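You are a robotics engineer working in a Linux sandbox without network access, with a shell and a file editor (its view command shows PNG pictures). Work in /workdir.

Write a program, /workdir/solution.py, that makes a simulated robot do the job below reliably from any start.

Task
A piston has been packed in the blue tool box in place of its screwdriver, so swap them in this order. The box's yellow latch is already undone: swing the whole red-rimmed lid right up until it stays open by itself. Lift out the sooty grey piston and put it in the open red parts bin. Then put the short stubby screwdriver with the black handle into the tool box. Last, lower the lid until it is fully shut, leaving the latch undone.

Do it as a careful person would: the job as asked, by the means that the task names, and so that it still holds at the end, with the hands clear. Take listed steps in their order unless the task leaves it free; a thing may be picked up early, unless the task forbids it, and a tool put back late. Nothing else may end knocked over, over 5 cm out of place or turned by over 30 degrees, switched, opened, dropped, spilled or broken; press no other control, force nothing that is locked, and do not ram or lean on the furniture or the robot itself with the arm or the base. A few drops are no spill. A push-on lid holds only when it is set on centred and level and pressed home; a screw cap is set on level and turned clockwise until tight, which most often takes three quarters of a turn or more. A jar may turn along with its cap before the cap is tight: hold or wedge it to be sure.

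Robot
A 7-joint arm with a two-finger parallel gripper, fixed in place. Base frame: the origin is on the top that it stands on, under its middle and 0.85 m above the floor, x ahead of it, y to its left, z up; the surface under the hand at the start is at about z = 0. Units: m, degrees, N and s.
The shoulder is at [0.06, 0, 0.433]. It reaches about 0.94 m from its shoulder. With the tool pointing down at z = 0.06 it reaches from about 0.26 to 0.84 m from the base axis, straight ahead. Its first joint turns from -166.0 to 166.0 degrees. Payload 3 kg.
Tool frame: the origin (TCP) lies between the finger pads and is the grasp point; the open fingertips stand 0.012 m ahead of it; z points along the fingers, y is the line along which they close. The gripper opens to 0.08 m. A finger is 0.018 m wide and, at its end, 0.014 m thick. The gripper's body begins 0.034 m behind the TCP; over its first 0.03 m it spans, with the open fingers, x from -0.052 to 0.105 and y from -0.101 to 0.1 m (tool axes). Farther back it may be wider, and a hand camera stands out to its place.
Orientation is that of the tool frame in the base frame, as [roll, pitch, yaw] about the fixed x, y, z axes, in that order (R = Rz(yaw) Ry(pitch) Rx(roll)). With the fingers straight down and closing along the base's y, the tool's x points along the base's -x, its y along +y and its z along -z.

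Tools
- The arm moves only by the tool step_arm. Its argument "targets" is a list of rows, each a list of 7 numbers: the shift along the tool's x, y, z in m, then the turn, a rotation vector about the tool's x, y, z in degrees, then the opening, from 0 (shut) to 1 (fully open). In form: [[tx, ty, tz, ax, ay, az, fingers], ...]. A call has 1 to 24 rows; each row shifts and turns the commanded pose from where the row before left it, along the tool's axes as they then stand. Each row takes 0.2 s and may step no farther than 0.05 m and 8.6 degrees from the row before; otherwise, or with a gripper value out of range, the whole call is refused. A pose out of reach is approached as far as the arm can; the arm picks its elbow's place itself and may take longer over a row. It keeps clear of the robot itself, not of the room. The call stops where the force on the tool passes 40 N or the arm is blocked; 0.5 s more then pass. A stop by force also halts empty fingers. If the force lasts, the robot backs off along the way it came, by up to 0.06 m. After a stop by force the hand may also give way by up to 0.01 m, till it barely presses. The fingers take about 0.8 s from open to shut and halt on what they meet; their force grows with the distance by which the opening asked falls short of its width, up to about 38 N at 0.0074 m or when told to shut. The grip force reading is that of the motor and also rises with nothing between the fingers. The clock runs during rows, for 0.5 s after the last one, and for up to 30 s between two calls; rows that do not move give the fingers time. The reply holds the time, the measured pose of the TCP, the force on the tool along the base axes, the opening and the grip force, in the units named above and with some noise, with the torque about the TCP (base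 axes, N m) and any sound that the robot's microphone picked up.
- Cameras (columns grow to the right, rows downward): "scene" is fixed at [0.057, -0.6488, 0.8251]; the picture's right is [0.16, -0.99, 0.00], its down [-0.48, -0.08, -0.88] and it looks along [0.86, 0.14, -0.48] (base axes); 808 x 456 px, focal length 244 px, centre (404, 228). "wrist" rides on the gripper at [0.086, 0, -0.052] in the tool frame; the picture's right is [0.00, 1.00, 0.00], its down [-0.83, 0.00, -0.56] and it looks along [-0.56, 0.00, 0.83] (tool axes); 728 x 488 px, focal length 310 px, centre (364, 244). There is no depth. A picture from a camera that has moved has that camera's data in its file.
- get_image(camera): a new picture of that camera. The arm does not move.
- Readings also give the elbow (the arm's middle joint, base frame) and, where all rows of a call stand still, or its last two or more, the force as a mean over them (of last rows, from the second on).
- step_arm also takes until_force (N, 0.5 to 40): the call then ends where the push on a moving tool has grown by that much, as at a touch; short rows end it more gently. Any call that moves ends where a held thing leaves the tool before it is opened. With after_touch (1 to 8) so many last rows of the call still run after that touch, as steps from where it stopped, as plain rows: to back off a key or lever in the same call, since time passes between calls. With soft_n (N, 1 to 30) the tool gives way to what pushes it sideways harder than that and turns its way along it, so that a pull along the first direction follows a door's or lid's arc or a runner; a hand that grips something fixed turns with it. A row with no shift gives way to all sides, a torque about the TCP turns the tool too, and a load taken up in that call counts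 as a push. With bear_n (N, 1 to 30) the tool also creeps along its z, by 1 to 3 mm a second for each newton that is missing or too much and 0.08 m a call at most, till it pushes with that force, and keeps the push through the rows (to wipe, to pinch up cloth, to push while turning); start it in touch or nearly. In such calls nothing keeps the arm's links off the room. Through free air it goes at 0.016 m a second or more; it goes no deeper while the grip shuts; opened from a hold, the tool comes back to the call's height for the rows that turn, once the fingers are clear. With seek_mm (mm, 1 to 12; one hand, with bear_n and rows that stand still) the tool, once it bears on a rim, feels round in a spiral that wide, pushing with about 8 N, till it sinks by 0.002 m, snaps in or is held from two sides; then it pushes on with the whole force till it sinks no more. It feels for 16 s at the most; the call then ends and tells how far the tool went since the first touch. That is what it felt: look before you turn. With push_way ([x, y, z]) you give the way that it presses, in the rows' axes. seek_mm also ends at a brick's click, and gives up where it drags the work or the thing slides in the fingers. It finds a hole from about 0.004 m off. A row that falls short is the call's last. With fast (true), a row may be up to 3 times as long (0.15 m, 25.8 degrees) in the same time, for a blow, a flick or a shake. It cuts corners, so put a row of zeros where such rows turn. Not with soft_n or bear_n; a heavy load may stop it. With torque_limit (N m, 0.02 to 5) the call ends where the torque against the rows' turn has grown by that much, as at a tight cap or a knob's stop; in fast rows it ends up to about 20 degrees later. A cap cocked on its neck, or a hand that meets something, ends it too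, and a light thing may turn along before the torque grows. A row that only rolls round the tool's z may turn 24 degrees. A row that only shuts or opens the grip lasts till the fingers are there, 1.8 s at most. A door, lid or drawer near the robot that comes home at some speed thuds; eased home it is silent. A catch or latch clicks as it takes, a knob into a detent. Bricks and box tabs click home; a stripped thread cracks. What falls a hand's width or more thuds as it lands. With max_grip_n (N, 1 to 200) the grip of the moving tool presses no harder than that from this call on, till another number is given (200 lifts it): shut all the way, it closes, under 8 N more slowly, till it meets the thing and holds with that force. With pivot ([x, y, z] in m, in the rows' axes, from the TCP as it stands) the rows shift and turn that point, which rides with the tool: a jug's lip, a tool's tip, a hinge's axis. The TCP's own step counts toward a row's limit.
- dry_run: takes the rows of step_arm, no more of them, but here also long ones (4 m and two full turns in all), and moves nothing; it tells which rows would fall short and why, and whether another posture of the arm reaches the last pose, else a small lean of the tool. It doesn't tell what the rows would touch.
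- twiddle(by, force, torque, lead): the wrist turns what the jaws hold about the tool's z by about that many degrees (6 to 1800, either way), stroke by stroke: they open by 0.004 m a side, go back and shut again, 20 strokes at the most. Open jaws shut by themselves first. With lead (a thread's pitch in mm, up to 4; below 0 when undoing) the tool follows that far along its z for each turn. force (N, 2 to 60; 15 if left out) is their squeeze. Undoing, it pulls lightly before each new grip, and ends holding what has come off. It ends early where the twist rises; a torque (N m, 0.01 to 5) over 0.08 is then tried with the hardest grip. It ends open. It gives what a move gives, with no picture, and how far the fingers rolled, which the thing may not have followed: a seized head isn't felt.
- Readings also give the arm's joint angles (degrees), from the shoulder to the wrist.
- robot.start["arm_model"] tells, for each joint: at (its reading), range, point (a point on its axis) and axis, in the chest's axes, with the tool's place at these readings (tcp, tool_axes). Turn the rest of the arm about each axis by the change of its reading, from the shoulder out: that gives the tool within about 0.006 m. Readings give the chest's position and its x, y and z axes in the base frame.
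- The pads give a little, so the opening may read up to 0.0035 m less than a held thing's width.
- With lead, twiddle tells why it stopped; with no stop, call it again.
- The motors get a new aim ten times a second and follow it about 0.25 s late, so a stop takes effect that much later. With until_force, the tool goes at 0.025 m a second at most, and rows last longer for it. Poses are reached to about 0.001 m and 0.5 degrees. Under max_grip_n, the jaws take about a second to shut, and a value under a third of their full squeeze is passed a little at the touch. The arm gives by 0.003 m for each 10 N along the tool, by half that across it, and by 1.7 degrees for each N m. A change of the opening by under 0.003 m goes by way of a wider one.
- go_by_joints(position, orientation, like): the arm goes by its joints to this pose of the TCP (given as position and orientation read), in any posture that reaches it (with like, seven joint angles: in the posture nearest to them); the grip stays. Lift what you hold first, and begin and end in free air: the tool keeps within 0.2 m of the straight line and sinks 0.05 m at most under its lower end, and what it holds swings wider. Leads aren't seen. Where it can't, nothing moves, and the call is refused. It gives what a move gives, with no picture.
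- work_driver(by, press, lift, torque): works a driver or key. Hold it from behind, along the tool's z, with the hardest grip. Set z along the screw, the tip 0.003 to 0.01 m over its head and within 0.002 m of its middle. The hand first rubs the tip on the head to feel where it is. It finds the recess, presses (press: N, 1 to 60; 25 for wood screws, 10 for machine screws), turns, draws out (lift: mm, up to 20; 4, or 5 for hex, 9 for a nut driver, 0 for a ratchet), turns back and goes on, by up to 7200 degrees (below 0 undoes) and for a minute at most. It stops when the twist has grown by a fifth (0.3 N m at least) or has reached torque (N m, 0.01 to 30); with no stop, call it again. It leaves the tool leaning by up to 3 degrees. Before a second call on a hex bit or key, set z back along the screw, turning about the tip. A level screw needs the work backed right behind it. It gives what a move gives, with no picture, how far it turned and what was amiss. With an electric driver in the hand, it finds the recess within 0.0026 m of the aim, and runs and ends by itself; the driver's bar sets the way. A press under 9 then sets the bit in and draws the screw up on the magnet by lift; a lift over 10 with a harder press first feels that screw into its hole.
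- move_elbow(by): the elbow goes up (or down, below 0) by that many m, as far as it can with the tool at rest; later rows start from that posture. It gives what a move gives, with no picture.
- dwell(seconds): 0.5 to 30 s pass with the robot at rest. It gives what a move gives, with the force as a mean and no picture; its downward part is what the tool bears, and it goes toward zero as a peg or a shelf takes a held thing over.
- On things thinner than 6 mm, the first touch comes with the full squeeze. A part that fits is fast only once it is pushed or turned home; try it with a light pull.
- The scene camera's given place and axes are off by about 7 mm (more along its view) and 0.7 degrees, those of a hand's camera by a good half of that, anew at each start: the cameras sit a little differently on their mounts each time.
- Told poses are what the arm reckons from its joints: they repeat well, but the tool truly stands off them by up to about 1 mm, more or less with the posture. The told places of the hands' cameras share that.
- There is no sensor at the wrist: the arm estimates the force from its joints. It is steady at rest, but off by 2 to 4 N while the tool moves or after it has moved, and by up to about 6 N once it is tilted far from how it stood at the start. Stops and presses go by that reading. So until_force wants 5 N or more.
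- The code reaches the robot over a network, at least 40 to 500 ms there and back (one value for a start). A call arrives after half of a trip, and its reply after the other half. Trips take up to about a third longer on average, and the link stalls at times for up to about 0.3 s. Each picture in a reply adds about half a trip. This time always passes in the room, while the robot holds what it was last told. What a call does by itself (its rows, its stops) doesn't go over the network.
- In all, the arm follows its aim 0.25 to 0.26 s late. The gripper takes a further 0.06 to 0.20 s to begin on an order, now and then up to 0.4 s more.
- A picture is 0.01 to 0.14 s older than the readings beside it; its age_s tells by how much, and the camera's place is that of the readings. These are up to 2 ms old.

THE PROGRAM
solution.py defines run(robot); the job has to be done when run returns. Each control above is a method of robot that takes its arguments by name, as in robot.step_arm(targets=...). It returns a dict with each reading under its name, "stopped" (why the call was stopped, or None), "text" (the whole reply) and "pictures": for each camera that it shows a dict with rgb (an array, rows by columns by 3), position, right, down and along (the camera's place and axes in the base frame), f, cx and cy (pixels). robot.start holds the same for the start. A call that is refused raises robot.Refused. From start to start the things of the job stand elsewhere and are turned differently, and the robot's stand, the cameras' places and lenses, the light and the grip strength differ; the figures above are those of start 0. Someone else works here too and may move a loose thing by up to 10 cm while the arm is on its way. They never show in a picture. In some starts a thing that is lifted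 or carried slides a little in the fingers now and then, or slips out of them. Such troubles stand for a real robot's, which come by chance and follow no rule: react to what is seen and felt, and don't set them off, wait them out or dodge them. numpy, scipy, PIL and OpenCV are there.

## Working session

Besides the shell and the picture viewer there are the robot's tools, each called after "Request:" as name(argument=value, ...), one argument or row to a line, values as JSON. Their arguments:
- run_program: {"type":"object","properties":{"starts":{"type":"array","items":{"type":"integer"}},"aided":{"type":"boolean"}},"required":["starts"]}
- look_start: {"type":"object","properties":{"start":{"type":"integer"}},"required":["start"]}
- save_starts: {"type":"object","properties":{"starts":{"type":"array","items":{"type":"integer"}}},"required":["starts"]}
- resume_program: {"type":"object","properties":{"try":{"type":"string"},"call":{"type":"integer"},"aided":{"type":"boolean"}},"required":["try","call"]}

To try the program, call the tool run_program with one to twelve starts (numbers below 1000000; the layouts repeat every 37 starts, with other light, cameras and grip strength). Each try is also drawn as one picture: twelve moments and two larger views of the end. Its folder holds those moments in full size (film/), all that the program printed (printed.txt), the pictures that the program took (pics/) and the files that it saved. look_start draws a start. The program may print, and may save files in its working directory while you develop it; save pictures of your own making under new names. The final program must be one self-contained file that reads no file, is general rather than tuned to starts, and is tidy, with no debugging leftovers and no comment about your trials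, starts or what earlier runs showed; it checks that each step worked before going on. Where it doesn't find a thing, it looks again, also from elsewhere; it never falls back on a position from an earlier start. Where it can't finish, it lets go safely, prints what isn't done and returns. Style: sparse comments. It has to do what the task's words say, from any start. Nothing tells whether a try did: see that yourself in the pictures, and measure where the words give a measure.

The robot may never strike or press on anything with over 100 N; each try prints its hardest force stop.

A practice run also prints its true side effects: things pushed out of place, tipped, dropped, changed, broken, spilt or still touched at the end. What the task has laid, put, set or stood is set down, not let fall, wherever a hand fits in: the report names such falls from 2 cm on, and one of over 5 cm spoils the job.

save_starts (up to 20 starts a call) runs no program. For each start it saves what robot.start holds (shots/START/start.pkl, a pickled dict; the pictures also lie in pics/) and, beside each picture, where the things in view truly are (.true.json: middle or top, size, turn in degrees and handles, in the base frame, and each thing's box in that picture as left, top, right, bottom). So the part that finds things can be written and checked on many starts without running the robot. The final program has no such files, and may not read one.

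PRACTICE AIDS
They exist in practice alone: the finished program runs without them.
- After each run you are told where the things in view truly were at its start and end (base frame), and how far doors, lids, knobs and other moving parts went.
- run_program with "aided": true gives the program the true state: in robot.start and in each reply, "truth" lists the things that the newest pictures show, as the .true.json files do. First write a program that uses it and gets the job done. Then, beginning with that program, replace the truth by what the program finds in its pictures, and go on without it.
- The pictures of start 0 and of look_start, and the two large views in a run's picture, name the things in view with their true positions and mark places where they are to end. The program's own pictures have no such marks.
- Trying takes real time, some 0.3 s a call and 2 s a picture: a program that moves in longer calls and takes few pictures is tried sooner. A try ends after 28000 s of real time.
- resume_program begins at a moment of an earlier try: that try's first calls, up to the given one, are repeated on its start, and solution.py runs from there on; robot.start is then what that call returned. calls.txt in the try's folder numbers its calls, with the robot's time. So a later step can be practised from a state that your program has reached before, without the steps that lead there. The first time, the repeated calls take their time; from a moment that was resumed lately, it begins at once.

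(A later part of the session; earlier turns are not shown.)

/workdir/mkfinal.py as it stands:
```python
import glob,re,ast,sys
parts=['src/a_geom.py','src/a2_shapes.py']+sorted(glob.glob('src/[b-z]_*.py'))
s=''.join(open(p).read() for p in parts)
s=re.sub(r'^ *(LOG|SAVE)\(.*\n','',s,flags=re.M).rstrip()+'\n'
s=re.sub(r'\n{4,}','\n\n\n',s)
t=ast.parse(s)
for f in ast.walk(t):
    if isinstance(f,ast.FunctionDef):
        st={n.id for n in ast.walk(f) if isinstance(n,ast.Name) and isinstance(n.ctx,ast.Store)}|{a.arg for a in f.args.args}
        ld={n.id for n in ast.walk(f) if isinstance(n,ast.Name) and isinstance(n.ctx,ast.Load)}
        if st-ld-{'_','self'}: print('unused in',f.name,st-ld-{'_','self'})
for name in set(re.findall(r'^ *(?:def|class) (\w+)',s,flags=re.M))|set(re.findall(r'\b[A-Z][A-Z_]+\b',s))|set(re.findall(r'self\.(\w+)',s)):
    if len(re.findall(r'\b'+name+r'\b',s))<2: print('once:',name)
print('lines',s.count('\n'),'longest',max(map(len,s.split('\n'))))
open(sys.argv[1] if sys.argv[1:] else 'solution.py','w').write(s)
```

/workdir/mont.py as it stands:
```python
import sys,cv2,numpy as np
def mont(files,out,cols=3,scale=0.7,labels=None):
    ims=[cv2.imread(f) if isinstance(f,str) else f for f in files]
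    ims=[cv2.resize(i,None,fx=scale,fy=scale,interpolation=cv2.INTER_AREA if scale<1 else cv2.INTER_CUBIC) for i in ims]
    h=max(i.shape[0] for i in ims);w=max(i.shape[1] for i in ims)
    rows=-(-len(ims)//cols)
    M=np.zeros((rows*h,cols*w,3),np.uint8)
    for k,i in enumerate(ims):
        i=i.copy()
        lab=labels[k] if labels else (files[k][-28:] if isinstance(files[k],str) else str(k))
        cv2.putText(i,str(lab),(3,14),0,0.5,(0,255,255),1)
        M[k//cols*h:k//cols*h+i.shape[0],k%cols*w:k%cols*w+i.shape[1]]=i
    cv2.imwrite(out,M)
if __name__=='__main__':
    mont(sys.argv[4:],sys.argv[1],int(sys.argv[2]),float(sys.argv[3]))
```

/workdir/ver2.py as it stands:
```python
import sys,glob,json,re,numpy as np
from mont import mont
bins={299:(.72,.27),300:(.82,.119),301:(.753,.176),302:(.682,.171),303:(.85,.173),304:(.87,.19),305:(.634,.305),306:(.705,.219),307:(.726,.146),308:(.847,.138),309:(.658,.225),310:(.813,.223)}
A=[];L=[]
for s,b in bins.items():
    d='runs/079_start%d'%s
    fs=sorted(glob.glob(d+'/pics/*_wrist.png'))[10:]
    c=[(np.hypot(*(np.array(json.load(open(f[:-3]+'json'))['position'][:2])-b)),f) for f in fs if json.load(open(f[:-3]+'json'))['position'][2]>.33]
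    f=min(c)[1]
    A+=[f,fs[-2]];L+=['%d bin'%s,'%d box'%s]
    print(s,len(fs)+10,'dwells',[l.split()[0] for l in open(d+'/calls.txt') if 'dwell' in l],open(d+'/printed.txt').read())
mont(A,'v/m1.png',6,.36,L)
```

Request:
resume_program(
  try="082_start324",
  call=71,
  aided=true,
)

```text
start 324: the program ran to its end; ended at 185 s after 0 calls; force stops 0; side effects: piston on the floor; picture: runs/085_start324/film.png
truly, at the start (base frame, m): tool box lid middle [0.55, 0.004, 0.096], turned to -0.0 degrees (shut 0.0, open 100.0); stubby screwdriver middle [0.732, -0.017, 0.017], turned 5.0 degrees; degreaser bottle trigger middle [0.241, 0.29, 0.18], turned to -0.0 degrees (shut 0.0, open 20.0); bottom right small-parts cabinet drawer middle [0.196, 0.545, 0.449], slid to 0.0 (shut 0.0, open 0.125); degreaser bottle middle [0.27, 0.3, 0.112], turned 20.0 degrees; third right small-parts cabinet drawer middle [0.196, 0.545, 0.522], slid to 0.0 (shut 0.0, open 0.125); bottom third small-parts cabinet drawer middle [0.099, 0.545, 0.449], slid to 0.0 (shut 0.0, open 0.125); second right small-parts cabinet drawer middle [0.196, 0.545, 0.595], slid to 0.0 (shut 0.0, open 0.125); measuring jug middle [0.47, 0.3, 0.073], turned 20.0 degrees; third third small-parts cabinet drawer middle [0.099, 0.545, 0.522], slid to 0.0 (shut 0.0, open 0.125); new spark plug middle [0.28, 0.16, 0.044], turned 0.0 degrees; spark plug stand middle [0.28, 0.16, 0.011], turned 0.0 degrees; bath lid middle [0.03, 0.452, 0.196], turned 0.0 degrees; second third small-parts cabinet drawer middle [0.099, 0.545, 0.595], slid to 0.0 (shut 0.0, open 0.125); top right small-parts cabinet drawer middle [0.196, 0.545, 0.668], slid to 0.0 (shut 0.0, open 0.125); new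 air filter middle [0.45, 0.15, 0.027], turned 4.0 degrees
truly, at the end (base frame, m): tool box lid middle [0.548, 0.091, 0.156], turned to 100.0 degrees (shut 0.0, open 100.0); sooty piston middle [0.664, -0.115, 0.024], turned -21.0 degrees; parts bin top [0.751, 0.205, 0.004], turned 5.0 degrees; stubby screwdriver middle [0.732, -0.017, 0.017], turned 4.0 degrees; parts bin middle [0.751, 0.205, 0.063], turned 5.0 degrees; clear organiser cover middle [0.55, 0.113, 0.152], turned to 0.4 degrees (shut 0.0, open 85.0); yellow latch middle [0.528, 0.114, 0.25], turned to 78.5 degrees (shut 0.0, open 80.0); open grease tin middle [0.59, 0.16, 0.018], turned 0.0 degrees; blue tool box middle [0.547, -0.001, 0.044], turned -1.0 degrees; cleaner bottle middle [0.88, 0.41, 0.122], turned 10.0 degrees; new air filter middle [0.45, 0.15, 0.027], turned 4.0 degrees; measuring jug middle [0.47, 0.3, 0.073], turned 20.0 degrees; funnel middle [0.73, 0.51, 0.063], turned 0.0 degrees; tread plate middle [1.125, 0.356, 0.117], turned 0.0 degrees
truly, parts that move: tool box lid turns from 0 (shut) to 100 (open) degrees: -0 at the start, -0 to 100 on the way, 100 at the end; degreaser bottle trigger turns from 0 (shut) to 20 (open) degrees: -0 at the start, -0 to -0 on the way, -0 at the end; bottom right small-parts cabinet drawer slides from 0 (shut) to 125 (open) mm: 0 at the start, 0 to 0 on the way, 0 at the end; third right small-parts cabinet drawer slides from 0 (shut) to 125 (open) mm: 0 at the start, 0 to 0 on the way, 0 at the end; bottom third small-parts cabinet drawer slides from 0 (shut) to 125 (open) mm: 0 at the start, 0 to 0 on the way, 0 at the end; second right small-parts cabinet drawer slides from 0 (shut) to 125 (open) mm: 0 at the start, 0 to 0 on the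 way, 0 at the end; third third small-parts cabinet drawer slides from 0 (shut) to 125 (open) mm: 0 at the start, 0 to 0 on the way, 0 at the end; second third small-parts cabinet drawer slides from 0 (shut) to 125 (open) mm: 0 at the start, 0 to 0 on the way, 0 at the end
clock: 184.7
position: [0.7674, 0.0937, 0.191]
orientation: [-170.2, -11.5, -158.9]
wrist_force: [-0.7, -1.3, -1.5]
wrist_torque: [0.07, -0.22, 0.13]
grip_width: 0.0303
grip_force: 0.0
joint angles: [15.4, 52.1, -7.4, 73.8, -6.7, 63.9, -8.3]
elbow: [0.352, 0.0702, 0.563]
joints allow a turn about the tool's z of: [140.0, -220.0]
chest position: [0.0, 0.0002, 0.4329]
chest axes: [[1.0, 0.0001, 0.0], [-0.0001, 1.0, 0.0], [0.0, 0.0, 1.0]]
[]
```

```bash
cd /workdir && cat > solution.py <<'EOF'
def run(robot):
    print(robot.start['text'][:220])
    print([t for t in robot.start.get('truth',[]) or [] if 'screwd' in str(t)])
    for i in range(4):
        r=robot.get_image(camera='wrist')
        print(r['clock'],r['grip_width'],[(t['centre'],t['tilt']) for t in r.get('truth',[]) if 'screwd' in str(t)])
EOF
```

```text
(no output)
```

Request:
resume_program(
  try="082_start331",
  call=125,
  aided=true,
)

```text
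start 331: the program crashed; ended at 338 s after 1 calls; force stops 0; side effects: none; picture: runs/086_start331/film.png
truly, at the start (base frame, m): tool box lid middle [0.55, 0.004, 0.096], turned to -0.0 degrees (shut 0.0, open 100.0); parts bin top [0.769, 0.233, 0.004], turned 178.0 degrees; stubby screwdriver middle [0.769, 0.023, 0.017], turned 1.0 degrees; degreaser bottle trigger middle [0.241, 0.29, 0.18], turned to -0.0 degrees (shut 0.0, open 20.0); bottom right small-parts cabinet drawer middle [0.196, 0.545, 0.449], slid to 0.0 (shut 0.0, open 0.125); lid middle [0.59, 0.51, 0.216], turned 10.0 degrees; degreaser bottle middle [0.27, 0.3, 0.112], turned 20.0 degrees; measuring jug middle [0.47, 0.3, 0.073], turned 20.0 degrees; third right small-parts cabinet drawer middle [0.196, 0.545, 0.522], slid to 0.0 (shut 0.0, open 0.125); kitchen scale tare button middle [0.405, 0.404, 0.019], slid to -0.0 (shut 0.0, open 0.002); ultrasonic bath plug middle [0.25, 0.618, 0.16], turned 0.0 degrees; bottom third small-parts cabinet drawer middle [0.099, 0.545, 0.449], slid to 0.0 (shut 0.0, open 0.125); motor oil bottle middle [0.59, 0.51, 0.112], turned 10.0 degrees; kitchen scale middle [0.35, 0.49, 0.009], turned 0.0 degrees; third third small-parts cabinet drawer middle [0.099, 0.545, 0.522], slid to 0.0 (shut 0.0, open 0.125); new spark plug middle [0.28, 0.16, 0.044], turned 0.0 degrees
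truly, at the end (base frame, m): tool box lid middle [0.548, 0.09, 0.156], turned to 100.0 degrees (shut 0.0, open 100.0); stubby screwdriver middle [0.872, -0.102, 0.018], turned -132.0 degrees; blue tool box top [0.548, 0.002, 0.004], turned 0.0 degrees; blue tool box middle [0.548, -0.002, 0.044], turned 0.0 degrees; right red clip middle [0.622, 0.11, 0.222], turned to -0.0 degrees (shut 0.0, open 80.0); parts bin middle [0.769, 0.233, 0.063], turned 177.0 degrees; clear organiser cover middle [0.549, 0.112, 0.152], turned to 0.4 degrees (shut 0.0, open 85.0); open grease tin middle [0.59, 0.16, 0.018], turned 0.0 degrees; left red clip middle [0.572, 0.11, 0.222], turned to -0.0 degrees (shut 0.0, open 80.0); yellow latch middle [0.527, 0.112, 0.25], turned to 79.6 degrees (shut 0.0, open 80.0); new air filter middle [0.45, 0.15, 0.027], turned 4.0 degrees; measuring jug middle [0.47, 0.3, 0.073], turned 20.0 degrees; cleaner bottle middle [0.88, 0.41, 0.122], turned 10.0 degrees
truly, parts that move: tool box lid turns from 0 (shut) to 100 (open) degrees: -0 at the start, -0 to 100 on the way, 100 at the end; degreaser bottle trigger turns from 0 (shut) to 20 (open) degrees: -0 at the start, -0 to -0 on the way, -0 at the end; bottom right small-parts cabinet drawer slides from 0 (shut) to 125 (open) mm: 0 at the start, 0 to 0 on the way, 0 at the end; third right small-parts cabinet drawer slides from 0 (shut) to 125 (open) mm: 0 at the start, 0 to 0 on the way, 0 at the end; kitchen scale tare button slides from 0 (shut) to 2 (open) mm: -0 at the start, -0 to -0 on the way, -0 at the end; bottom third small-parts cabinet drawer slides from 0 (shut) to 125 (open) mm: 0 at the start, 0 to 0 on the way, 0 at the end; third third small-parts cabinet drawer slides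 from 0 (shut) to 125 (open) mm: 0 at the start, 0 to 0 on the way, 0 at the end; clear organiser cover turns from 0 (shut) to 85 (open) degrees: -0 at the start, -0 to 0.4 on the way, 0.4 at the end
clock: 337.4
position: [0.7596, -0.0234, 0.0931]
orientation: [-175.8, 4.1, -48.0]
wrist_force: [0.9, 0.3, 0.6]
wrist_torque: [-0.02, 0.12, -0.08]
grip_width: 0.0378
grip_force: 0.1
joint angles: [-3.5, 55.0, 0.9, 86.0, 
[{'name': 'stubby screwdriver', 'centre': [0.779, -0.049, 0.021], 'size': [0.095, 0.036, 0.033], 'yaw': -65.0, 'tilt': 12, 'foot_top_z': [0.001, 0.042], 'handles': [[0.768, -0.026, 0.021]]}]
Traceback (most recent call last):
  File "solution.py", line 6, in run
    print(r['clock'],r['grip_width'],[(t['centre'],t['tilt']) for t in r.get('truth',[]) if 'screwd' in str(t)])
          ~^^^^^^^^^
KeyError: 'clock'
```

```bash
cd /workdir && python mkfinal.py && cmp solution.py sol_final_081.py && echo same; sed -i 's/^bins=.*/bins={323:(.72,.27),325:(.853,.185),326:(.731,-.421),327:(.798,.207),328:(.62,.27),329:(.62,.27),330:(.84,.15),332:(.723,.264),333:(.749,.263),334:(.815,.221)}/; s/079_start/082_start/' ver2.py && python ver2.py
```

```text
once: CC_STAT_AREA
once: BORDER_REPLICATE
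once: TM_CCOEFF_NORMED
once: MORPH_ELLIPSE
once: __bool__
once: INTER_LINEAR
lines 1713 longest 130
same
323 19 dwells [] 
325 21 dwells ['54', '114'] 
326 40 dwells ['135', '175', '191', '214'] 
327 22 dwells ['105'] 
328 22 dwells ['111'] 
329 26 dwells [] 
330 19 dwells [] 
332 21 dwells ['104'] 
333 26 dwells ['82'] 
334 19 dwells [] 
```

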